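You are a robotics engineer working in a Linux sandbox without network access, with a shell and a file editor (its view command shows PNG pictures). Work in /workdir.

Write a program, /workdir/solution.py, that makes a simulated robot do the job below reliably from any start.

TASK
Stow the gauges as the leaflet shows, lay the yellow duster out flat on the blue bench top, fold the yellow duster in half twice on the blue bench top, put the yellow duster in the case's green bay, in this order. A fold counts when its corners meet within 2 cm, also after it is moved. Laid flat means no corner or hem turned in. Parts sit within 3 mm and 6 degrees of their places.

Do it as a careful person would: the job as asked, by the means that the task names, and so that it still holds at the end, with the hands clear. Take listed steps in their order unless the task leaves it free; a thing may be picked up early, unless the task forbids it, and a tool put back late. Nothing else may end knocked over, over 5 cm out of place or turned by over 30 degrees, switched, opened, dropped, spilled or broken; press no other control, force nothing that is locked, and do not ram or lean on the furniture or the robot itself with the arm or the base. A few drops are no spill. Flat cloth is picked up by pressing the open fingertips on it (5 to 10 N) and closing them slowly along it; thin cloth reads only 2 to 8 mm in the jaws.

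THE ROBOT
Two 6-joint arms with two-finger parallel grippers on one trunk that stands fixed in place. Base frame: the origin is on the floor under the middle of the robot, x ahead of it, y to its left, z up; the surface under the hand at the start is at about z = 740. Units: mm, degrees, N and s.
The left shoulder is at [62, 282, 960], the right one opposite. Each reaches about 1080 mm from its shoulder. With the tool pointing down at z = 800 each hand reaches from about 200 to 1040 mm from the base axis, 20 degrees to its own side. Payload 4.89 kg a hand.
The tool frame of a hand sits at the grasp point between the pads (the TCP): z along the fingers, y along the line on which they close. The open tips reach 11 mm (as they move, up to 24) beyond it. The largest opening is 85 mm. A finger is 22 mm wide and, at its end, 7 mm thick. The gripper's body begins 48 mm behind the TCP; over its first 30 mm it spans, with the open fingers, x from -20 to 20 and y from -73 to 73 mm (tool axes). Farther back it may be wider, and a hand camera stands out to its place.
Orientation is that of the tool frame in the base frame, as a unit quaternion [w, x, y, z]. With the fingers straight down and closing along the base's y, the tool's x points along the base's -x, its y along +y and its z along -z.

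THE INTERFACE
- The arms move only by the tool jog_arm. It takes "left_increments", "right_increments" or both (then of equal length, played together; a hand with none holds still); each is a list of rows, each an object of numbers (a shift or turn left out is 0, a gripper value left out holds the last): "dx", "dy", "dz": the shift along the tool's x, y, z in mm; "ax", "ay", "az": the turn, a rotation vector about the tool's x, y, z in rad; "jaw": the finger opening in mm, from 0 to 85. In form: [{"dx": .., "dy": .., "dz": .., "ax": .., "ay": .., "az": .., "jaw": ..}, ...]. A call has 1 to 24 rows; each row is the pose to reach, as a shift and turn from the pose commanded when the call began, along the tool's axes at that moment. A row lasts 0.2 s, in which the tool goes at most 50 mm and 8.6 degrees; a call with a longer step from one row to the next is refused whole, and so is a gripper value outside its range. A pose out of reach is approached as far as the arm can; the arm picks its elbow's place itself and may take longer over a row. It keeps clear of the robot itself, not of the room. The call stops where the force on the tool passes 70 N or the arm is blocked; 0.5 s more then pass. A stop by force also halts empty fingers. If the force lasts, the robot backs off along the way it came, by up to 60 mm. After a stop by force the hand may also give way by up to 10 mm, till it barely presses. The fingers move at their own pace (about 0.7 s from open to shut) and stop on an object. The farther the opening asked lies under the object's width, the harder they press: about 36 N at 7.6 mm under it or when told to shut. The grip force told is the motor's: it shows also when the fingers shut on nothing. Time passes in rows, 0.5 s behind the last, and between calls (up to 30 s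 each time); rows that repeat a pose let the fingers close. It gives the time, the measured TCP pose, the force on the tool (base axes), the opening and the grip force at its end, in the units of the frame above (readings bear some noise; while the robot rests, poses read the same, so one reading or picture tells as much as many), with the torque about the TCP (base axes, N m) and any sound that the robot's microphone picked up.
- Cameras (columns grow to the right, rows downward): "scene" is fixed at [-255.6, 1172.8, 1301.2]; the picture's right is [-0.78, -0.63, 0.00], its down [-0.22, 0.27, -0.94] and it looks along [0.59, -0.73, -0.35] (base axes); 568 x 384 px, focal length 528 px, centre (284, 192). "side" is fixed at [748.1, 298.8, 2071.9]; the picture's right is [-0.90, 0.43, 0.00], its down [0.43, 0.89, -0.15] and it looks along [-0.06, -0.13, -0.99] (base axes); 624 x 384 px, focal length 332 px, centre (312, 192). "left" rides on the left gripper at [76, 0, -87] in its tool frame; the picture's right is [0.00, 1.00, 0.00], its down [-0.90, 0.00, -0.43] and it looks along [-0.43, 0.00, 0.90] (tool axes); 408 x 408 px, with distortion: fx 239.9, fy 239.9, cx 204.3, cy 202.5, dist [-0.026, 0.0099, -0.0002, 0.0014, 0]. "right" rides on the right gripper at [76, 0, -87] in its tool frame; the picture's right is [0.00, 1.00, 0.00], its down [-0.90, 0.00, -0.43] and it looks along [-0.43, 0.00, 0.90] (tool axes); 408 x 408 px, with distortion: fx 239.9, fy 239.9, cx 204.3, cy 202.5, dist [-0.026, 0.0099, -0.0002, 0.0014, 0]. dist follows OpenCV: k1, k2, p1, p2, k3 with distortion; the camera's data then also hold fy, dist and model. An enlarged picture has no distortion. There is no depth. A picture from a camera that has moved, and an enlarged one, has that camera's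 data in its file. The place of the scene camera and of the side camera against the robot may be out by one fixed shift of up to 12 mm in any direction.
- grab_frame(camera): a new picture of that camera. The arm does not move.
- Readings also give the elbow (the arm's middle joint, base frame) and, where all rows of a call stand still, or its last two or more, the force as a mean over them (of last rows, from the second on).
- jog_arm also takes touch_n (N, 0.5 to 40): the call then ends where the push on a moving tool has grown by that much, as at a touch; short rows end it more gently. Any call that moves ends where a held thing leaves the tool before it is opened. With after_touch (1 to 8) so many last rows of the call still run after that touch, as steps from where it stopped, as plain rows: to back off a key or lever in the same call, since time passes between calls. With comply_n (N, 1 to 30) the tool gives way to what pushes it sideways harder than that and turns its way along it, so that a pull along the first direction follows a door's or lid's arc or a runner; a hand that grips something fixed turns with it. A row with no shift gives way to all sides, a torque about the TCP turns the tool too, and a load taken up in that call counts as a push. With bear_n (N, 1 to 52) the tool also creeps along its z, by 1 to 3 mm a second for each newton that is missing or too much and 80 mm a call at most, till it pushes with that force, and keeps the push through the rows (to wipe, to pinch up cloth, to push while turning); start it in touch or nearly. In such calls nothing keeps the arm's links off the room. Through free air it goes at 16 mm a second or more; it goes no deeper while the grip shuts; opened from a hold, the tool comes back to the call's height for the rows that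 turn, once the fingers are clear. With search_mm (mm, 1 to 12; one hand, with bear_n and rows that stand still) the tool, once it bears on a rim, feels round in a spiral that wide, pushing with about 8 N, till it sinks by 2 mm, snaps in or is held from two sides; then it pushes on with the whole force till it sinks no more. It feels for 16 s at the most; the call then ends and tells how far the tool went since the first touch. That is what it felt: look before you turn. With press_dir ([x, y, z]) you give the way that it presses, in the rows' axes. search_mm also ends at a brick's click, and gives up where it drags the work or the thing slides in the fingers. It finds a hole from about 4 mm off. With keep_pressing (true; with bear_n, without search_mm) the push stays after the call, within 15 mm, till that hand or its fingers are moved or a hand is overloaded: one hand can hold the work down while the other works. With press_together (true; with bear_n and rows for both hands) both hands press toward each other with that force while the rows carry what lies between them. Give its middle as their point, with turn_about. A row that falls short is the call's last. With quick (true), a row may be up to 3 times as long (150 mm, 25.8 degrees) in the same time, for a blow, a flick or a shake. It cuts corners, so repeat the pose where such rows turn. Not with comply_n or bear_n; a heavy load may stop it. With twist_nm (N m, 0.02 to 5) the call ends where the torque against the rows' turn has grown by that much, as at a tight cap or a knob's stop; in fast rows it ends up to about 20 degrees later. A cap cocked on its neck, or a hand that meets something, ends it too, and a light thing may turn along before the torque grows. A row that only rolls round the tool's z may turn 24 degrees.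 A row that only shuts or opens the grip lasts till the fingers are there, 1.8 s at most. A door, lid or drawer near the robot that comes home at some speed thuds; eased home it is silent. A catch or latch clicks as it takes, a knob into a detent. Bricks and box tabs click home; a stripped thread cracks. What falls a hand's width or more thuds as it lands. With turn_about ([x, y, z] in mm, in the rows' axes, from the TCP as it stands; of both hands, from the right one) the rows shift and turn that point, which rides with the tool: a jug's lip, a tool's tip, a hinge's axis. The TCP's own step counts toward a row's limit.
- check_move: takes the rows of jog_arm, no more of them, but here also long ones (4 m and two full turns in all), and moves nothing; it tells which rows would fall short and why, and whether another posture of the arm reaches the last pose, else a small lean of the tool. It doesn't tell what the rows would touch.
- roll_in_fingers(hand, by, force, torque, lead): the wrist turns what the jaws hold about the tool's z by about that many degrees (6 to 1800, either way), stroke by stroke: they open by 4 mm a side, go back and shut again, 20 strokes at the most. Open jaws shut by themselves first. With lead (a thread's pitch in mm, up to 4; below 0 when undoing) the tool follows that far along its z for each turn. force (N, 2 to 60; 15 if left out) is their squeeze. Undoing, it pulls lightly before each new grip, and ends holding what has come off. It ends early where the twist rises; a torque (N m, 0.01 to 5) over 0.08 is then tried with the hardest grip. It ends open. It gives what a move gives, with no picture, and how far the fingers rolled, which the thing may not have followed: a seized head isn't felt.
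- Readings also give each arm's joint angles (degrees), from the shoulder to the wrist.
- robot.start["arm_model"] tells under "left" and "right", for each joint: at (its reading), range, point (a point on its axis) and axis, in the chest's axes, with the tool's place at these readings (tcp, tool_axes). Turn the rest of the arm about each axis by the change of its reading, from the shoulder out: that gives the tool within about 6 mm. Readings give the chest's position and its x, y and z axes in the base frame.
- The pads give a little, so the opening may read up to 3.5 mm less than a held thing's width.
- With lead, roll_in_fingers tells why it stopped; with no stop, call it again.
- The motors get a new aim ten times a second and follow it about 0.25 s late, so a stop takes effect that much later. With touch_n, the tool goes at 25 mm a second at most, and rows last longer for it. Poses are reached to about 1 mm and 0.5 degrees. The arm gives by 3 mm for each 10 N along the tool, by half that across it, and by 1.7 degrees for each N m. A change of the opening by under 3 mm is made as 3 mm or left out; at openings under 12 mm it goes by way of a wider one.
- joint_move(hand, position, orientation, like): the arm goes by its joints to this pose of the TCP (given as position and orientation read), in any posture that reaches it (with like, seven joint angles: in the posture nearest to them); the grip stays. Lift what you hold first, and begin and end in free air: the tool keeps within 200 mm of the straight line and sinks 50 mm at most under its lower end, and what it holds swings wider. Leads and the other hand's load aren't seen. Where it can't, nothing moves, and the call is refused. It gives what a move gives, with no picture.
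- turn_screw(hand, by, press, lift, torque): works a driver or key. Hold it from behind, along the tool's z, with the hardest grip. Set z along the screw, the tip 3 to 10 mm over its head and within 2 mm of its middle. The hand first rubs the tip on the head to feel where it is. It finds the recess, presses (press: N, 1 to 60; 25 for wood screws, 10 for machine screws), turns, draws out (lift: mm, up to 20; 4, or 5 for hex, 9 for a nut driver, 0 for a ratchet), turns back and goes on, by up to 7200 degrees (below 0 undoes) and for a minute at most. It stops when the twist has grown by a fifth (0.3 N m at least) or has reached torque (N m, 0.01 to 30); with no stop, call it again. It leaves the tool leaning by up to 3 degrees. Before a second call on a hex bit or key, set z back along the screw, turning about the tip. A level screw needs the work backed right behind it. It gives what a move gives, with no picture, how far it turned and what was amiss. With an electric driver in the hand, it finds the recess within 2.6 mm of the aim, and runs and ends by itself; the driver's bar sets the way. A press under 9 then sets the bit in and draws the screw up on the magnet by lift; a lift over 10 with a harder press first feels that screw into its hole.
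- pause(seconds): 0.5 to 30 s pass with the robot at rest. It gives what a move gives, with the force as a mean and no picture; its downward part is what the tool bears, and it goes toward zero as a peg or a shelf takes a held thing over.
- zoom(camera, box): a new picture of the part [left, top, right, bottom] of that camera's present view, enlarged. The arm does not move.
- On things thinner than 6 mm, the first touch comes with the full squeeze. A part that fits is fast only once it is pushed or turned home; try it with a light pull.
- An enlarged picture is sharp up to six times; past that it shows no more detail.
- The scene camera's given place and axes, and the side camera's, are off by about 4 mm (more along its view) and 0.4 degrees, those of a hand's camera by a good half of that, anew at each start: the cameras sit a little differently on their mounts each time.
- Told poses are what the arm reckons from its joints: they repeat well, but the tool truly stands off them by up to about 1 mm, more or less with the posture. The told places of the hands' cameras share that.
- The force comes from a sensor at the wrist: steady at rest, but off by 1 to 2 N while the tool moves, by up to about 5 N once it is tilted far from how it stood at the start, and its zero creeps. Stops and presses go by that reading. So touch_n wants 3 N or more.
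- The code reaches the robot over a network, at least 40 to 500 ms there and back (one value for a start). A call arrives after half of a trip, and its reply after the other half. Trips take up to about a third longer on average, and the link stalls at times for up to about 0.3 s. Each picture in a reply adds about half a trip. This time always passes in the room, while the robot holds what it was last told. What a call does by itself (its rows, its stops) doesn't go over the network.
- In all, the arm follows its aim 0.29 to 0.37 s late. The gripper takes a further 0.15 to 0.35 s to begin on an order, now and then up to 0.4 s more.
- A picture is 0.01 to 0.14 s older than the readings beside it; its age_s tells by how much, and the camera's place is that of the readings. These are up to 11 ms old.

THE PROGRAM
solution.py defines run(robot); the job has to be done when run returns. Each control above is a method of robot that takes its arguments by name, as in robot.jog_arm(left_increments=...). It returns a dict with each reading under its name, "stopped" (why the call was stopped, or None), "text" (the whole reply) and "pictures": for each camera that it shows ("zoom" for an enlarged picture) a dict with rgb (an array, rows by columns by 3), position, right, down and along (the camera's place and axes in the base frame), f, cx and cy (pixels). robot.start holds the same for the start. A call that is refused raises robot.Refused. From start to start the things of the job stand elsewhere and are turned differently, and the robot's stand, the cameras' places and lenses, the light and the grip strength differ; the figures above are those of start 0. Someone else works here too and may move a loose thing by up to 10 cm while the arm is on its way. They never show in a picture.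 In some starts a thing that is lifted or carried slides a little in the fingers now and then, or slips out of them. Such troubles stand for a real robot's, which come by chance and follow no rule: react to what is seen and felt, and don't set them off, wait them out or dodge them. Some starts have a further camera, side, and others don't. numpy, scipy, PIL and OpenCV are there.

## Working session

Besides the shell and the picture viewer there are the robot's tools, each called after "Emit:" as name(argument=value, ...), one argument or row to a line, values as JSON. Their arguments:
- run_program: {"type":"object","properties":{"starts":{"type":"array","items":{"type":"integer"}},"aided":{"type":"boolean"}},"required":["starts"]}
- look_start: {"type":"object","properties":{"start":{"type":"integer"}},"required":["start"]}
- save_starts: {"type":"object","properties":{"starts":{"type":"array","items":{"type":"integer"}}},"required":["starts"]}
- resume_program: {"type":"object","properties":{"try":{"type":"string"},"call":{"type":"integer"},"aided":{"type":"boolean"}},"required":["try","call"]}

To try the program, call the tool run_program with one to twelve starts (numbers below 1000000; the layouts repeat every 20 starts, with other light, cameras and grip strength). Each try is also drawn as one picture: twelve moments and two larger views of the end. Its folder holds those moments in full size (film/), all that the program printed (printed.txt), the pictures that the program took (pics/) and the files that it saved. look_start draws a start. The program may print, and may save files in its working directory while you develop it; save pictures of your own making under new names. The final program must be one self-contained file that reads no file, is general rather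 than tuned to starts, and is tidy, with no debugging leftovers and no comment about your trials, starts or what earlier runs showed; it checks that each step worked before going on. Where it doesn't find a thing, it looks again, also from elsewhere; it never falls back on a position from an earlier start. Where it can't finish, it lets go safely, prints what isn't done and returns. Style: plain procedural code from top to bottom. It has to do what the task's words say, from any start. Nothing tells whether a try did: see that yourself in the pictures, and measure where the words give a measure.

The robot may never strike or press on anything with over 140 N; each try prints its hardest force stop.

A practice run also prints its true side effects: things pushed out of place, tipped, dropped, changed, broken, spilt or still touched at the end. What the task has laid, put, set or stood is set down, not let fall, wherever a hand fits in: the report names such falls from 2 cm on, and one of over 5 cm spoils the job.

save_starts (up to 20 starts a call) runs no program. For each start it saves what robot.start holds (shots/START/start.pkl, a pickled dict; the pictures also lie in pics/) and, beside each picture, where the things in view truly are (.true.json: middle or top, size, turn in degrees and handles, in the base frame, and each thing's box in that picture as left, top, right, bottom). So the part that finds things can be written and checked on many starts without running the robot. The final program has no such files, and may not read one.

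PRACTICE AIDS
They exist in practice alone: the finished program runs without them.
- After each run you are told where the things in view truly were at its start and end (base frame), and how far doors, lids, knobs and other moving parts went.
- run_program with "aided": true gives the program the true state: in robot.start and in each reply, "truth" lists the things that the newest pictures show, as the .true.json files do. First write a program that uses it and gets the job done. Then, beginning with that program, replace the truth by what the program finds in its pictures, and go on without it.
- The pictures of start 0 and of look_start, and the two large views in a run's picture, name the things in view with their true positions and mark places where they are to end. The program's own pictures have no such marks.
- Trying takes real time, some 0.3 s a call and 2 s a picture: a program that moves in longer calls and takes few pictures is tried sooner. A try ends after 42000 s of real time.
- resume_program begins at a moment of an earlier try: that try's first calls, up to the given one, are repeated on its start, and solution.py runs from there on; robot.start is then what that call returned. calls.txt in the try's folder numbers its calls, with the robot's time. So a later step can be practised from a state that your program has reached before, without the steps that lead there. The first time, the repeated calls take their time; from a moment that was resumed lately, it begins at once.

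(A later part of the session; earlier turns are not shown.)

View /workdir/v/m_side_0.png

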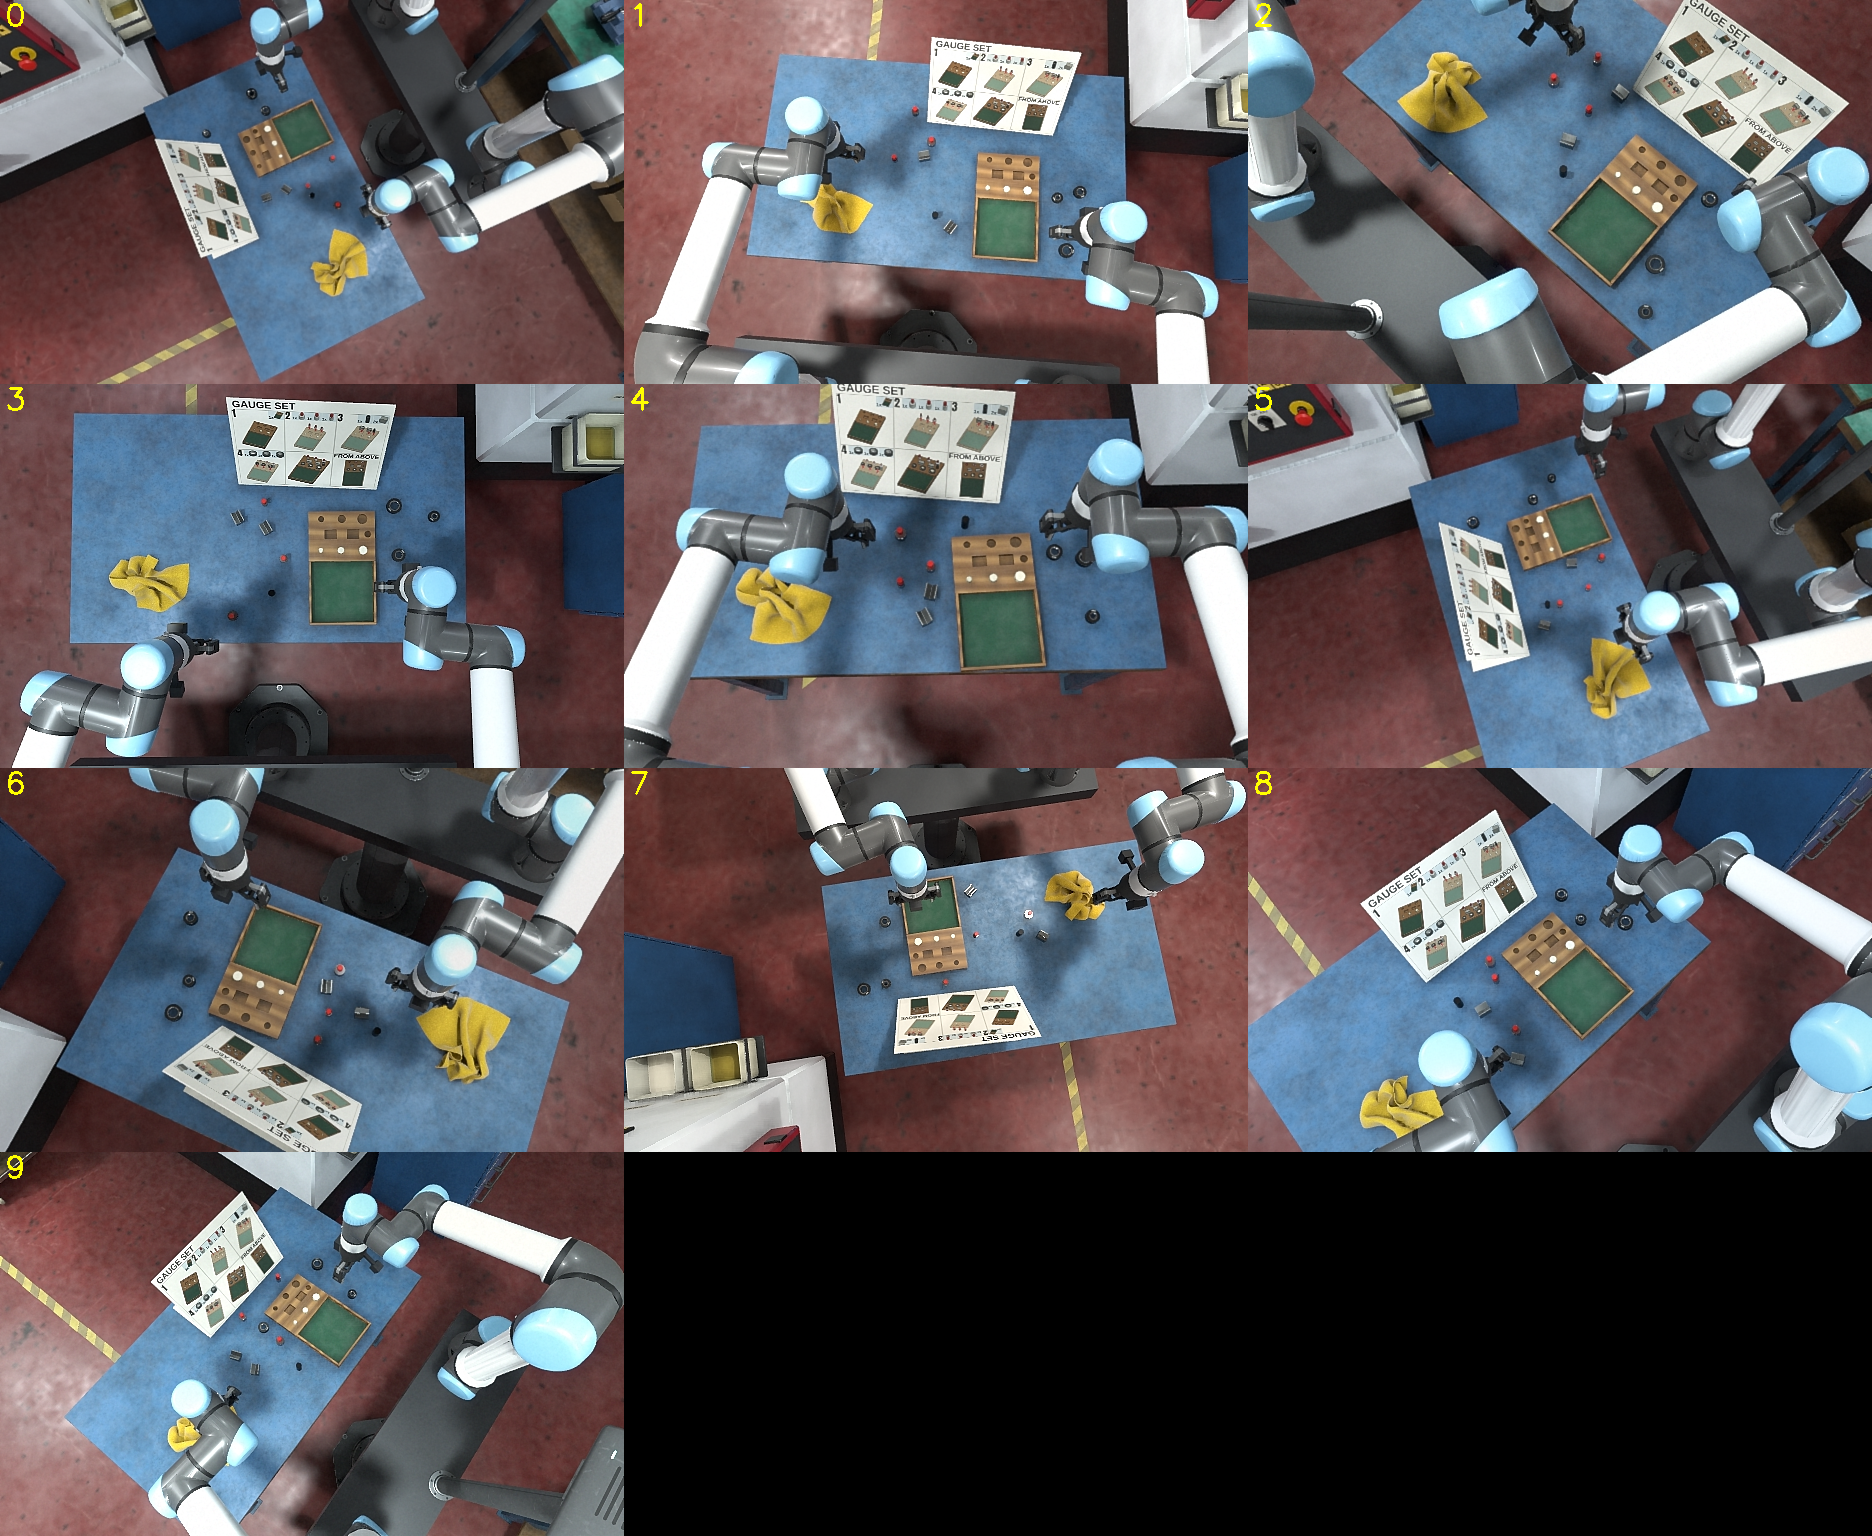

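View /workdir/v/m_scene_0.png

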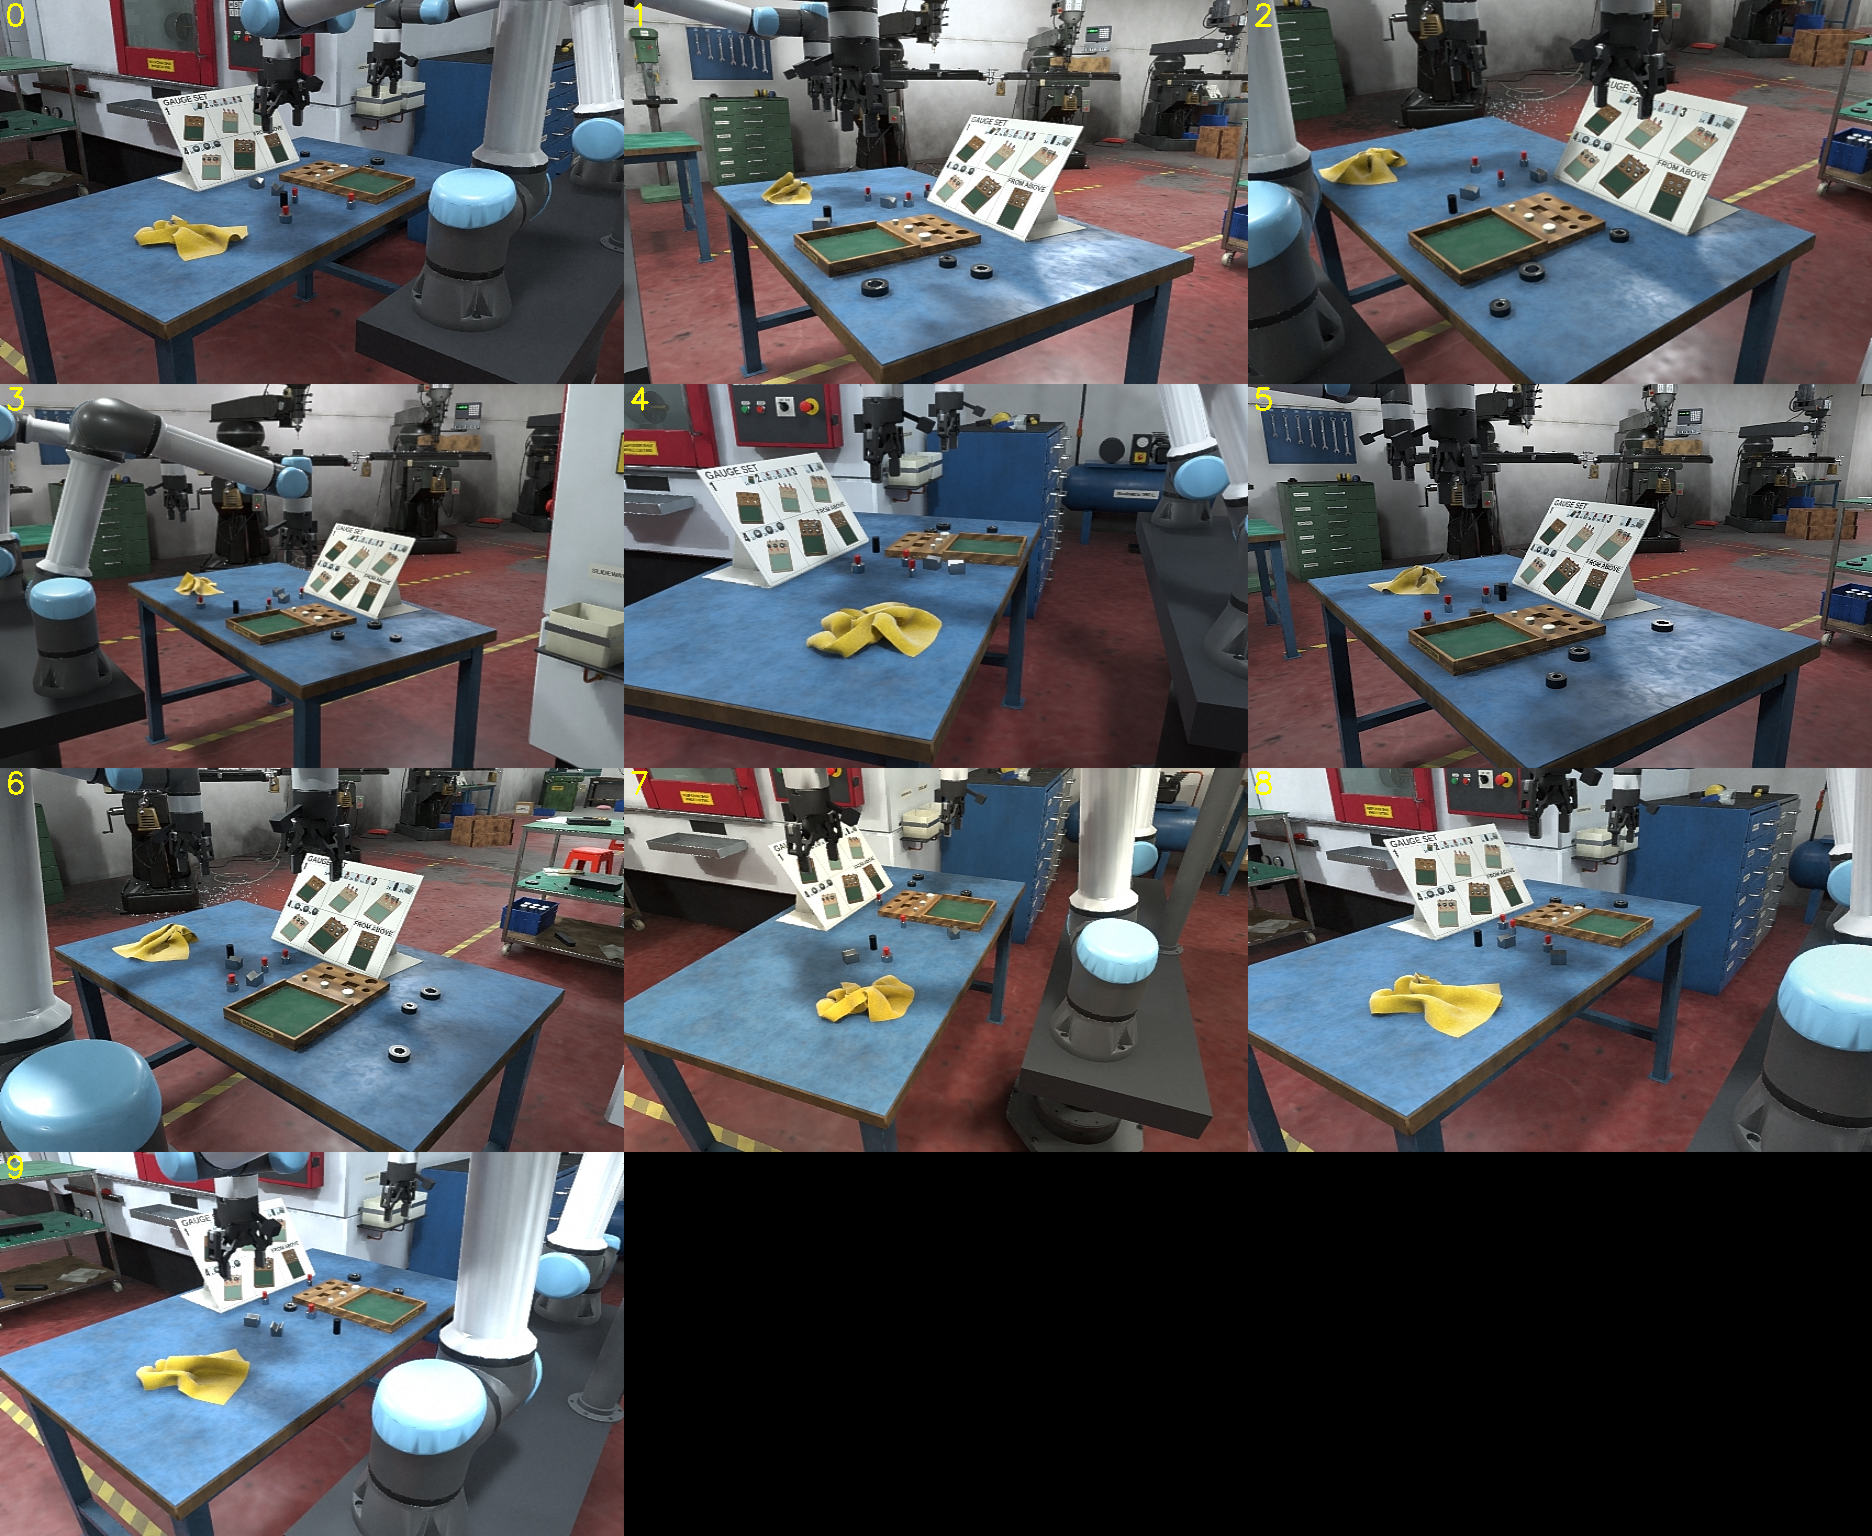

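```bash
cd /workdir; cat > solution.py <<'E'
import numpy as np, pickle
from scipy.spatial.transform import Rotation as Rot
from PIL import Image

def rot_of(r, hand):
    w,x,y,z = r[hand+'_orientation']
    return Rot.from_quat([x,y,z,w]).as_matrix()
DOWN=np.diag([-1.,1,-1])
def down(yaw=0,pitch=0):
    return Rot.from_euler('z',yaw,degrees=True).as_matrix()@Rot.from_euler('y',pitch,degrees=True).as_matrix()@DOWN
last={}
def move(robot,hand,p,R,step=40,**k):
    r=last['r']; p0=np.array(r[hand+'_position']); R0=rot_of(r,hand)
    d=R0.T@(np.array(p)-p0); a=Rot.from_matrix(R0.T@R).as_rotvec()
    n=int(max(1,np.ceil(np.linalg.norm(d)/step),np.ceil(np.degrees(np.linalg.norm(a))/8)))
    rows=[dict(zip(['dx','dy','dz','ax','ay','az'],map(float,np.r_[d,a]*(i+1)/n))) for i in range(n)]
    r=robot.jog_arm(**{hand+'_increments':rows},**k); last['r']=r
    print(r['text'], list(r['pictures']))
    return r
def run(robot):
    last['r']=robot.start
    r=robot.zoom(camera='side',box=[200,0,400,110]); print(r['text'], r.keys(), {k:v for k,v in r['pictures']['zoom'].items() if k!='rgb'}, r['pictures']['zoom']['rgb'].shape)
    move(robot,'left',[700,19,1020],down(0,-30))
    r=robot.grab_frame(camera='left')
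    for b in ([0,0,408,408],[40,80,204,244],[120,80,284,244],[204,80,368,244],[40,160,204,324],[120,160,284,324],[204,160,368,324]):
        r=robot.zoom(camera='left',box=b); print({k:v for k,v in r['pictures']['zoom'].items() if k!='rgb'}, r['pictures']['zoom']['rgb'].shape)
    move(robot,'left',[650,300,1020],down(0,0))
    move(robot,'right',[740,-157,900],down(0,20))
    r=robot.grab_frame(camera='right')
    for b in ([0,0,408,408],[70,60,340,330]):
        r=robot.zoom(camera='right',box=b)
E
```

```text
(no output)
```

Emit:
run_program(
  starts=[4],
  aided=true,
)

```text
start 4: the program ran to its end; ended at 10 s after 15 calls; force stops 0; side effects: none; picture: runs/003_start4/film.png
truly, at the start (base frame, mm): small setting ring middle [580.0, -391.0, 748.0], turned 80.0 degrees; small master plug middle [671.0, 78.0, 762.0], turned -5.0 degrees; middle setting ring middle [750.0, -312.0, 748.0], turned -102.0 degrees; middle master plug middle [713.0, 3.0, 762.0], turned 23.0 degrees; large setting ring middle [733.0, -388.0, 748.0], turned -25.0 degrees; large master plug middle [804.0, 79.0, 762.0], turned -121.0 degrees; small vee block middle [648.0, 4.0, 755.0], turned 168.0 degrees; small vee block middle [584.0, 21.0, 755.0], turned -154.0 degrees; cylinder square middle [830.0, -87.0, 763.0], turned -147.0 degrees; yellow duster middle [634.0, 384.0, 757.0], its own corners [[671.0, 438.0, 743.0], [717.0, 382.0, 761.0], [628.0, 259.0, 741.0], [541.0, 448.0, 741.0]], 38% lying open; blue bench top top [800.0, 40.0, 740.0], turned -90.0 degrees; case's green bay top [554.0, -160.0, 750.0], turned -88.0 degrees; wooden case middle [625.0, -157.0, 757.0], turned -88.0 degrees; leaflet middle [1008.0, 19.0, 873.0], turned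 -96.0 degrees
truly, at the end (base frame, mm): small setting ring middle [580.0, -391.0, 748.0], turned 80.0 degrees; small master plug middle [671.0, 78.0, 762.0], turned -5.0 degrees; middle setting ring middle [750.0, -312.0, 748.0], turned -102.0 degrees; middle master plug middle [713.0, 3.0, 762.0], turned 23.0 degrees; large setting ring middle [733.0, -388.0, 748.0], turned -25.0 degrees; large master plug middle [804.0, 79.0, 762.0], turned -121.0 degrees; small vee block middle [648.0, 4.0, 755.0], turned 168.0 degrees; small vee block middle [584.0, 21.0, 755.0], turned -154.0 degrees; cylinder square middle [830.0, -87.0, 763.0], turned -147.0 degrees; yellow duster middle [634.0, 384.0, 757.0], its own corners [[671.0, 438.0, 743.0], [717.0, 382.0, 761.0], [628.0, 259.0, 741.0], [541.0, 448.0, 741.0]], 38% lying open; blue bench top top [800.0, 40.0, 740.0], turned -90.0 degrees; case's green bay top [554.0, -160.0, 750.0], turned -88.0 degrees; wooden case middle [625.0, -157.0, 757.0], turned -88.0 degrees; leaflet middle [1008.0, 19.0, 873.0], turned -96.0 degrees
0.9,   18. , 1058.3]), 'right': array([-3.e-03,  1.e+00, -7.e-04]), 'down': array([0.565 , 0.0023, 0.8251]), 'along': array([ 0.8251,  0.002 , -0.565 ]), 'f': 590.4, 'cx': 0.9, 'cy': 304.9, 'age_s': 0.02} (408, 408, 3)
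{'position': array([ 590.9,   18. , 1058.3]), 'right': array([-2.9e-03,  1.0e+00, -7.0e-04]), 'down': array([0.565 , 0.0023, 0.8251]), 'along': array([ 0.8251,  0.002 , -0.565 ]), 'f': 586.3, 'cx': 408.7, 'cy': 105.5, 'age_s': 0.02} (408, 408, 3)
{'position': array([ 590.9,   18. , 1058.3]), 'right': array([-3.e-03,  1.e+00, -7.e-04]), 'down': array([0.565 , 0.0023, 0.8251]), 'along': array([ 0.8251,  0.002 , -0.565 ]), 'f': 591.6, 'cx': 210.2, 'cy': 105.2, 'age_s': 0.04} (408, 408, 3)
{'position': array([ 590.9,   18. , 1058.3]), 'right': array([-3.e-03,  1.e+00, -7.e-04]), 'down': array([0.565 , 0.0022, 0.8251]), 'along': array([ 0.8251,  0.002 , -0.565 ]), 'f': 590.1, 'cx': 0.9, 'cy': 105.3, 'age_s': 0.033} (408, 408, 3)
time_s: 6.4
left_position: [650.8, 300.5, 1020.9]
left_orientation: [-0.002, 0.002, 1.0, 0.0]
left_ft_force: [0.1, 0.0, 0.5]
left_wrist_torque: [0.0, 0.02, 0.01]
left_grip_width: 85.3
left_grasp_force: 0.1
left_joint angles: [-1.4, 15.2, 0.0, 90.7, 105.7, 90.0, -1.6]
left_elbow: [170.9, 416.2, 1369.9]
right_position: [687.9, -285.2, 1022.6]
right_orientation: [0.0, 0.0, 1.0, 0.0]
right_ft_force: [0.0, -0.9, 0.9]
right_wrist_torque: [0.13, 0.0, 0.0]
right_grip_width: 85.3
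right_grasp_force: 0.1
right_joint angles: [0.1, 20.3, 0.0, 83.6, 103.9, 90.0, 0.1]
right_elbow: [207.1, -413.1, 1358.9]
left joints allow a turn about the tool's z of: [170.0, -170.0]
chest position: [-0.0, 0.1, 960.0]
chest axes: [[1.0, 0.0001, 0.0], [-0.0001, 1.0, 0.0], [0.0, 0.0, 1.0]] []
time_s: 9.1
left_position: [650.8, 300.4, 1020.9]
left_orientation: [-0.003, 0.002, 1.0, 0.002]
left_ft_force: [0.5, 0.2, -0.2]
left_wrist_torque: [-0.02, 0.08, 0.0]
left_grip_width: 85.3
left_grasp_force: 0.0
left_joint angles: [-1.3, 15.3, 0.0, 90.6, 105.5, 90.2, -1.5]
left_elbow: [172.1, 416.1, 1369.9]
right_position: [739.9, -157.3, 900.8]
right_orientation: [-0.174, 0.0, 0.985, 0.0]
right_ft_force: [-1.2, -2.0, -0.8]
right_wrist_torque: [0.26, -0.13, -0.11]
right_grip_width: 85.3
right_grasp_force: 0.1
right_joint angles: [9.4, 48.4, 0.0, 53.4, 82.1, 86.8, 8.9]
right_elbow: [372.0, -361.0, 1241.9]
right joints allow a turn about the tool's z of: [160.0, -180.0]
chest position: [-0.0, 0.1, 960.0]
chest axes: [[1.0, 0.0, 0.0], [0.0, 1.0, 0.0], [0.0, 0.0, 1.0]] []
```

```bash
cd /workdir; ls runs/003_start4 runs/003_start4/*/; cat runs/003_start4/calls.txt; head -c 2500 runs/003_start4/printed.txt; python3 -c "
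from PIL import Image; import numpy as np,glob
fs=sorted(glob.glob('runs/003_start4/pics/*.png')); print(fs)
ims=[np.array(Image.open(f).convert('RGB').resize((408,408))) for f in fs[4:]]
while len(ims)%4: ims.append(ims[0]*0)
Image.fromarray(np.vstack([np.hstack(ims[k:k+4]) for k in range(0,len(ims),4)])).save('v/a.png')
"
```

```text
runs/003_start4:
calls.txt
film
film.png
pics
printed.txt
solution.py

runs/003_start4/film/:
00_0s.png
01_0s.png
02_0s.png
03_6s.png
04_6s.png
05_6s.png
06_6s.png
07_6s.png
08_6s.png
09_10s.png
10_10s.png
11_10s.png

runs/003_start4/pics/:
000_left.json
000_left.png
000_right.json
000_right.png
000_scene.json
000_scene.png
000_side.json
000_side.png
001_zoom.json
001_zoom.png
003_left.json
003_left.png
004_zoom.json
004_zoom.png
005_zoom.json
005_zoom.png
006_zoom.json
006_zoom.png
007_zoom.json
007_zoom.png
008_zoom.json
008_zoom.png
009_zoom.json
009_zoom.png
010_zoom.json
010_zoom.png
014_right.json
014_right.png
015_zoom.json
015_zoom.png
016_zoom.json
016_zoom.png
1 0.1 s zoom
2 2.2 s jog_arm
3 2.4 s grab_frame
4 2.6 s zoom
5 2.8 s zoom
6 3.0 s zoom
7 3.3 s zoom
8 3.5 s zoom
9 3.7 s zoom
10 3.9 s zoom
11 6.4 s jog_arm
12 9.1 s jog_arm
13 9.2 s grab_frame
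14 9.4 s zoom
15 9.7 s zoom
3.12 times; it has an f, cx and cy of its own dict_keys(['stopped', 'text', '3.12 times; it has an f, cx and cy of its own', 'truth', 'pictures']) {'position': array([ 2.8090e+02, -1.9000e+00,  2.0156e+03]), 'right': array([-0.0205, -0.9998,  0.    ]), 'down': array([-0.951 ,  0.0195, -0.3085]), 'along': array([ 0.3084, -0.0063, -0.9512]), 'f': 1645.8, 'cx': 349.4, 'cy': 599.0, 'age_s': 0.038} (384, 624, 3)
time_s: 2.2
left_position: [699.7, 18.7, 1020.2]
left_orientation: [0.261, -0.001, 0.965, -0.001]
left_ft_force: [-1.0, 0.4, -1.2]
left_wrist_torque: [-0.07, -0.22, -0.06]
left_grip_width: 85.3
left_grasp_force: 0.0
left_joint angles: [26.0, 27.0, 0.0, 86.4, 141.1, 102.7, 23.0]
left_elbow: [229.9, 328.9, 1339.0]
right_position: [687.7, -285.6, 1022.5]
right_orientation: [0.0, 0.0, 1.0, 0.0]
right_ft_force: [0.2, -0.5, 0.0]
right_wrist_torque: [0.08, 0.03, 0.01]
right_grip_width: 85.3
right_grasp_force: 0.1
right_joint angles: [0.0, 20.2, 0.0, 83.7, 103.9, 90.0, 0.1]
right_elbow: [207.1, -413.1, 1358.9]
left joints allow a turn about the tool's z of: [190.0, -150.0]
chest position: [0.1, 0.1, 960.0]
chest axes: [[1.0, -0.0001, -0.0001], [0.0001, 1.0, -0.0001], [0.0001, 0.0001, 1.0]] []
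{'position': array([ 590.9,   17.9, 1058.3]), 'right': array([-2.9e-03,  1.0e+00, -8.0e-04]), 'down': array([0.5647, 0.0023, 0.8253]), 'along': array([ 0.8253,  0.002 , -0.5647]), 'f': 235.3, 'cx': 205.2, 'cy': 202.3, 'age_s': 0.027} (408, 408, 3)
{'position': array([ 591. ,   18. , 1058.3]), 'right': array([-3.e-03,  1.e+00, -8.e-04]), 'down': array([0.5649, 0.0023, 0.8252]), 'along': array([ 0.8252,  0.002 , -0.5649]), 'f': 586.7, 'cx': 408.7, 'cy': 304.6, 'age_s': 0.047} (408, 408, 3)
{'position': array([ 591. ,   18. , 1058.3]), 'right': array([-3.e-03,  1.e+00, -8.e-04]), 'down': array([0.5649, 0.0023, 0.8251]), 'along': array([ 0.8251,  0.002 , -0.565 ]), 'f': 591.8, 'cx': 210.1, 'cy': 304.9, 'age_s': 0.024} (408, 408, 3)
{'position': array([ 590.9,   18. , 1058.3]), 'right': array([-3.e-03,  1.e+00, -7.e-04]), 'down': array([0.565 , 0.0023, 0.8251]), 'along': array([ 0.8251,  0.002 , -0.565 ]), 'f': 590.4, 'cx': 0.9, 'cy': 304.9, 'age_s': 0.02} (408, 408, 3)
{'position': array([ 590.9,   18. , 1058.3]), 'right': array([-2.9e-03,  1.0e+00, -7.0e-04]), 'down': array([0.565 , 0.0023, 0.8251]), 'along': array([ 0.8251,  0.002 , -0.565 ]), 'f': 586.3, 'cx': 408.7, 'cy': 105.5, 'age_s': 0.02} (408, 408, 3)
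{'position': array([ 590.9,   18. , 1058.3]), 'right': array([-3.e['runs/003_start4/pics/000_left.png', 'runs/003_start4/pics/000_right.png', 'runs/003_start4/pics/000_scene.png', 'runs/003_start4/pics/000_side.png', 'runs/003_start4/pics/001_zoom.png', 'runs/003_start4/pics/003_left.png', 'runs/003_start4/pics/004_zoom.png', 'runs/003_start4/pics/005_zoom.png', 'runs/003_start4/pics/006_zoom.png', 'runs/003_start4/pics/007_zoom.png', 'runs/003_start4/pics/008_zoom.png', 'runs/003_start4/pics/009_zoom.png', 'runs/003_start4/pics/010_zoom.png', 'runs/003_start4/pics/014_right.png', 'runs/003_start4/pics/015_zoom.png', 'runs/003_start4/pics/016_zoom.png']
```

View /workdir/v/a.png

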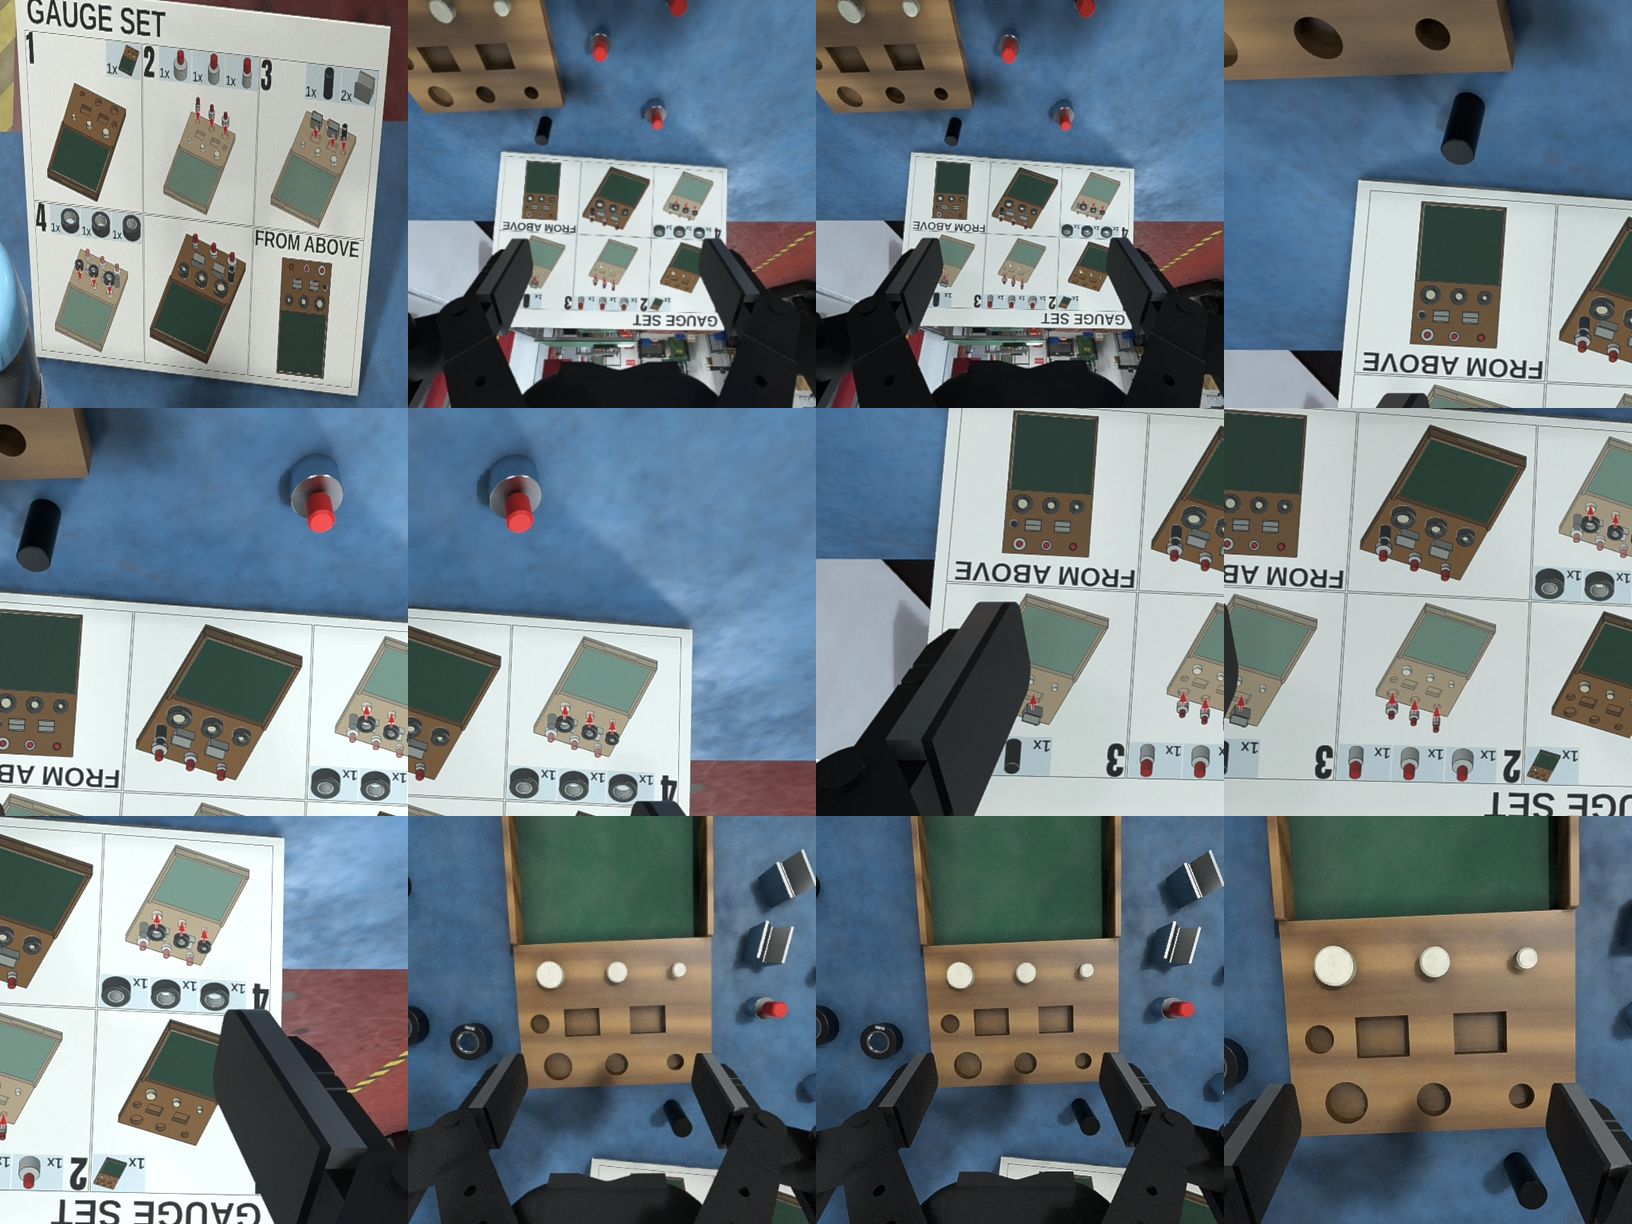

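View /workdir/runs/003_start4/film.png

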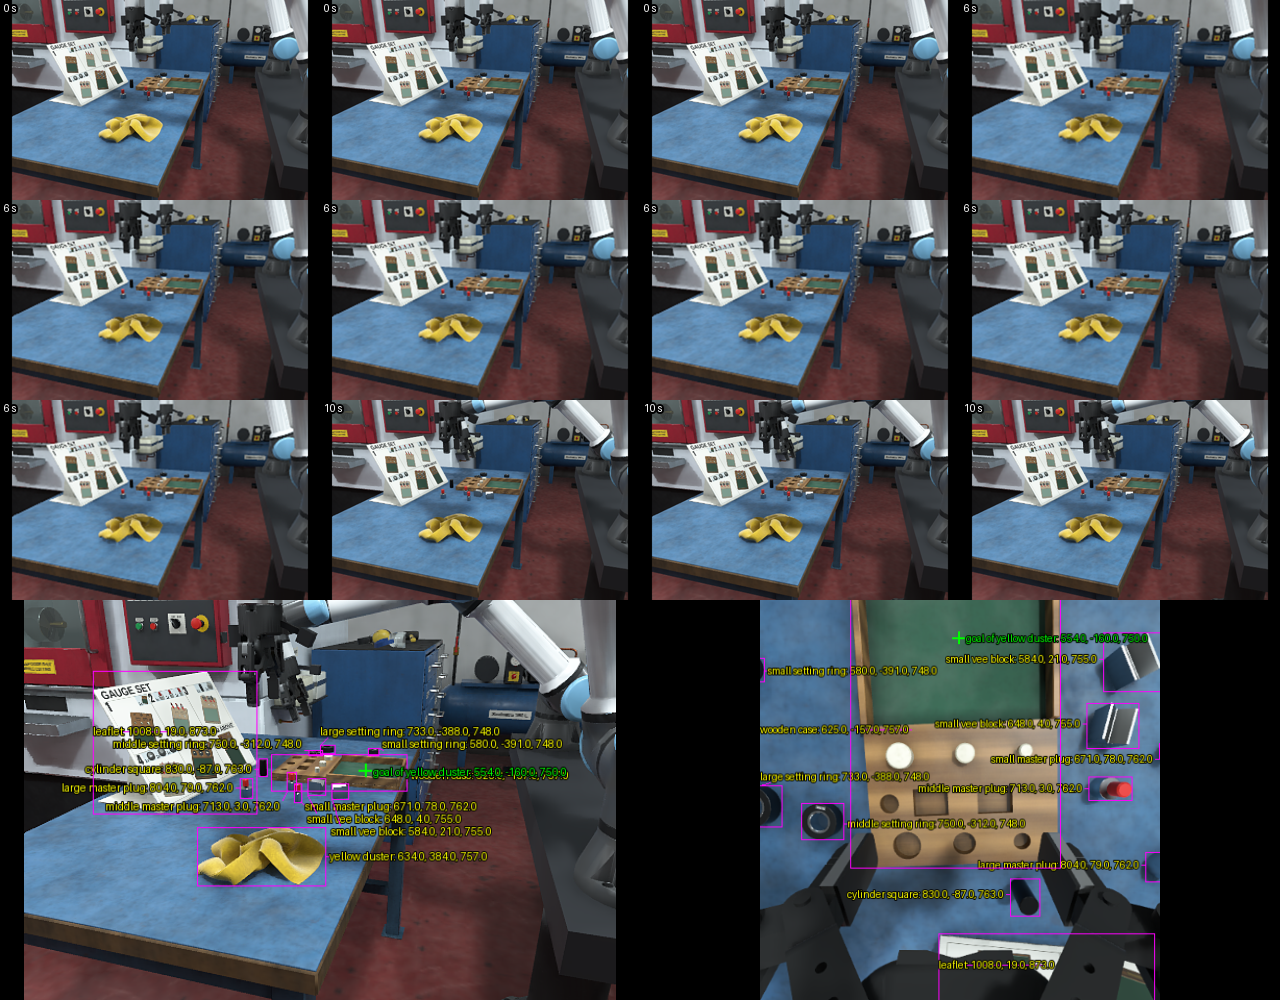

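```bash
cd /workdir; cat > dev/lib0.py <<'E'
import numpy as np, pickle, time
from scipy.spatial.transform import Rotation as Rot
from PIL import Image

def rot_of(r, hand):
    w,x,y,z = r[hand+'_orientation']
    return Rot.from_quat([x,y,z,w]).as_matrix()
DOWN=np.diag([-1.,1,-1])
def down(yaw=0,pitch=0):
    return Rot.from_euler('z',yaw,degrees=True).as_matrix()@Rot.from_euler('y',pitch,degrees=True).as_matrix()@DOWN
last={}
def brief(r,hand):
    print(round(r['time_s'],1),hand,r[hand+'_position'],r[hand+'_orientation'],'F',r[hand+'_ft_force'],'w',r[hand+'_grip_width'],r[hand+'_grasp_force'],r['stopped'],'wall',round(time.time()%10000))
def move(robot,hand,p,R,step=40,jaw=None,**k):
    r=last['r']; p0=np.array(r[hand+'_position']); R0=rot_of(r,hand)
    d=R0.T@(np.array(p)-p0); a=Rot.from_matrix(R0.T@R).as_rotvec()
    n=int(max(1,np.ceil(np.linalg.norm(d)/step),np.ceil(np.degrees(np.linalg.norm(a))/8)))
    n=min(n,24)
    rows=[dict(zip(['dx','dy','dz','ax','ay','az'],map(float,np.r_[d,a]*(i+1)/n))) for i in range(n)]
    if jaw is not None:
        for w in rows: w['jaw']=jaw
    r=robot.jog_arm(**{hand+'_increments':rows},**k); last['r']=r
    brief(r,hand)
    return r
def zoom_at(robot,hand,P,half):
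    r=last['r']; p0=np.array(r[hand+'_position']); R0=rot_of(r,hand)
    c=robot.start['pictures'][hand]
    q=R0.T@(np.array(P)-p0)-[76,0,-87]
    x,y,z=q[1],q@[-.9035,0,-.4286],q@[-.4286,0,.9035]
    u,v=c['cx']+c['f']*x/z,c['cy']+c['f']*y/z; h=max(34,c['f']*half/z)
    u=np.clip(u,h,408-h); v=np.clip(v,h,408-h)
    return robot.zoom(camera=hand,box=[int(u-h),int(v-h),int(u-h)+int(2*h),int(v-h)+int(2*h)])
E
cp dev/lib0.py solution.py; cat >> solution.py <<'E'
def run(robot):
    last['r']=robot.start
    move(robot,'left',[600,400,1020],down(0,0))
    C=np.array([718,-154,765.])
    for yaw,h,back in ((0,260,0),(0,330,110),(70,260,0),(-70,260,0)):
        R=down(yaw)
        cam=C+[0,0,h]+R[:,0]*back
        move(robot,'right',cam-R@[76,0,-87],R)
        zoom_at(robot,'right',C,115)
    R=down(0)
    for P in ([750,-312,748],[733,-388,748],[580,-391,748],[648,4,755],[584,21,755],[713,3,762],[804,79,762],[671,78,762],[830,-87,762]):
        P=np.array(P,float)
        move(robot,'right',P+[0,0,190]-R@[76,0,-87]+[-20,0,0],R)
        zoom_at(robot,'right',P,36)
        move(robot,'right',P+[-140,0,180]-R@[76,0,-87],R)
        zoom_at(robot,'right',P,36)
    # touches
    for P in ([500,-60,740],[705,-237,765],[554,-160,750],[688,-154,775]):
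        P=np.array(P,float)
        move(robot,'right',[*P[:2],860],R,jaw=0)
        move(robot,'right',P+[0,0,45],R,jaw=0)
        r=move(robot,'right',P,R,step=2,touch_n=4)
        print(r['text'])
        r=robot.pause(seconds=1); last['r']=r; brief(r,'right')
        move(robot,'right',[*P[:2],860],R)
E
```

```text
(no output)
```

Emit:
run_program(
  starts=[4],
)

```text
start 4: the program ran to its end; ended at 89 s after 65 calls; force stops 1, the hardest at 93 N; side effects: none; picture: runs/004_start4/film.png
truly, at the start (base frame, mm): small setting ring middle [580.0, -391.0, 748.0], turned 80.0 degrees; small master plug middle [671.0, 78.0, 762.0], turned -5.0 degrees; middle setting ring middle [750.0, -312.0, 748.0], turned -102.0 degrees; middle master plug middle [713.0, 3.0, 762.0], turned 23.0 degrees; large setting ring middle [733.0, -388.0, 748.0], turned -25.0 degrees; large master plug middle [804.0, 79.0, 762.0], turned -121.0 degrees; small vee block middle [648.0, 4.0, 755.0], turned 168.0 degrees; small vee block middle [584.0, 21.0, 755.0], turned -154.0 degrees; cylinder square middle [830.0, -87.0, 763.0], turned -147.0 degrees; yellow duster middle [634.0, 384.0, 757.0], its own corners [[671.0, 438.0, 743.0], [717.0, 382.0, 761.0], [628.0, 259.0, 741.0], [541.0, 448.0, 741.0]], 38% lying open; blue bench top top [800.0, 40.0, 740.0], turned -90.0 degrees; case's green bay top [554.0, -160.0, 750.0], turned -88.0 degrees; wooden case middle [625.0, -157.0, 757.0], turned -88.0 degrees; leaflet middle [1008.0, 19.0, 873.0], turned -96.0 degrees
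truly, at the end (base frame, mm): small setting ring middle [580.0, -391.0, 748.0], turned 80.0 degrees; small master plug middle [671.0, 78.0, 762.0], turned -5.0 degrees; middle setting ring middle [750.0, -312.0, 748.0], turned -102.0 degrees; middle master plug middle [713.0, 3.0, 762.0], turned 23.0 degrees; large setting ring middle [733.0, -388.0, 748.0], turned -25.0 degrees; large master plug middle [804.0, 79.0, 762.0], turned -121.0 degrees; small vee block middle [648.0, 4.0, 755.0], turned 168.0 degrees; small vee block middle [584.0, 21.0, 755.0], turned -154.0 degrees; cylinder square middle [830.0, -87.0, 763.0], turned -147.0 degrees; yellow duster middle [634.0, 384.0, 757.0], its own corners [[671.0, 438.0, 743.0], [717.0, 382.0, 761.0], [628.0, 259.0, 741.0], [541.0, 448.0, 741.0]], 38% lying open; blue bench top top [800.0, 40.0, 740.0], turned -90.0 degrees; case's green bay top [554.0, -160.0, 750.0], turned -88.0 degrees; wooden case middle [625.0, -157.0, 757.0], turned -88.0 degrees; leaflet middle [1008.0, 19.0, 873.0], turned -96.0 degrees
.9]
right_orientation: [0.002, -0.001, 1.0, 0.0]
right_ft_force: [0.1, -1.0, -0.1]
right_wrist_torque: [0.17, 0.01, 0.01]
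right_grip_width: 0.0
right_grasp_force: 8.3
right_joint angles: [13.9, 29.3, 0.0, 114.2, 143.7, 90.0, 13.8]
right_elbow: [260.1, -363.0, 1331.1]
right joints allow a turn about the tool's z of: [160.0, -190.0]
chest position: [-0.0, 0.1, 960.0]
chest axes: [[1.0, 0.0, 0.0], [0.0, 1.0, 0.0], [0.0, 0.0, 1.0]]
stops so far: 1, the hardest at 93 N
stopped in row 13 (right hand): the force on the tool changed by as much as was asked; the commanded pose now lies on the row's line, as far along as the tool got
79.2 right [554.2, -159.8, 774.1] [0.003, -0.001, 1.0, 0.0] F [0.1, -0.7, -0.2] w 0.0 0.1 None wall 3631
80.5 right [554.5, -159.7, 860.1] [-0.001, 0.003, 1.0, -0.001] F [0.3, -1.2, -0.6] w 0.0 0.1 None wall 3632
82.1 right [688.1, -154.3, 859.5] [-0.001, -0.001, 1.0, -0.001] F [-0.2, -0.6, 0.2] w 0.0 0.0 None wall 3633
83.1 right [687.6, -153.4, 820.1] [0.001, -0.001, 1.0, 0.0] F [0.4, -0.8, 0.8] w 0.0 0.1 None wall 3634
86.3 right [687.9, -154.2, 799.1] [0.001, -0.001, 1.0, 0.0] F [0.1, -1.1, 0.9] w 0.0 0.0 stopped in row 13 (right hand): the force on the tool changed by as much as was asked; the commanded pose now lies on the row's line, as far along as the tool got wall 3636
time_s: 86.3
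left_position: [599.7, 399.9, 1019.8]
left_orientation: [0.0, 0.001, 1.0, 0.0]
left_ft_force: [-0.2, 0.7, 0.2]
left_wrist_torque: [-0.08, -0.03, 0.0]
left_grip_width: 85.3
left_grasp_force: 0.1
left_joint angles: [-12.2, 6.8, 0.0, 101.1, 107.9, 90.0, -12.3]
left_elbow: [110.0, 423.9, 1382.1]
right_position: [687.9, -154.2, 799.1]
right_orientation: [0.001, -0.001, 1.0, 0.0]
right_ft_force: [0.1, -1.1, 0.9]
right_wrist_torque: [0.16, 0.02, 0.0]
right_grip_width: 0.0
right_grasp_force: 0.0
right_joint angles: [11.6, 38.8, 0.0, 90.8, 129.7, 90.0, 11.6]
right_elbow: [319.9, -359.1, 1291.0]
right joints allow a turn about the tool's z of: [160.0, -180.0]
chest position: [-0.0, 0.1, 960.0]
chest axes: [[1.0, 0.0, 0.0], [0.0, 1.0, 0.0], [0.0, 0.0, 1.0]]
stops so far: 1, the hardest at 93 N
stopped in row 13 (right hand): the force on the tool changed by as much as was asked; the commanded pose now lies on the row's line, as far along as the tool got
88.0 right [688.0, -154.2, 799.1] [0.001, -0.001, 1.0, 0.0] F [0.4, -1.4, 1.0] w 0.0 0.5 None wall 3637
89.2 right [688.0, -154.0, 859.8] [0.0, -0.001, 1.0, 0.004] F [-0.2, -0.8, -0.6] w 0.0 0.0 None wall 3638
```

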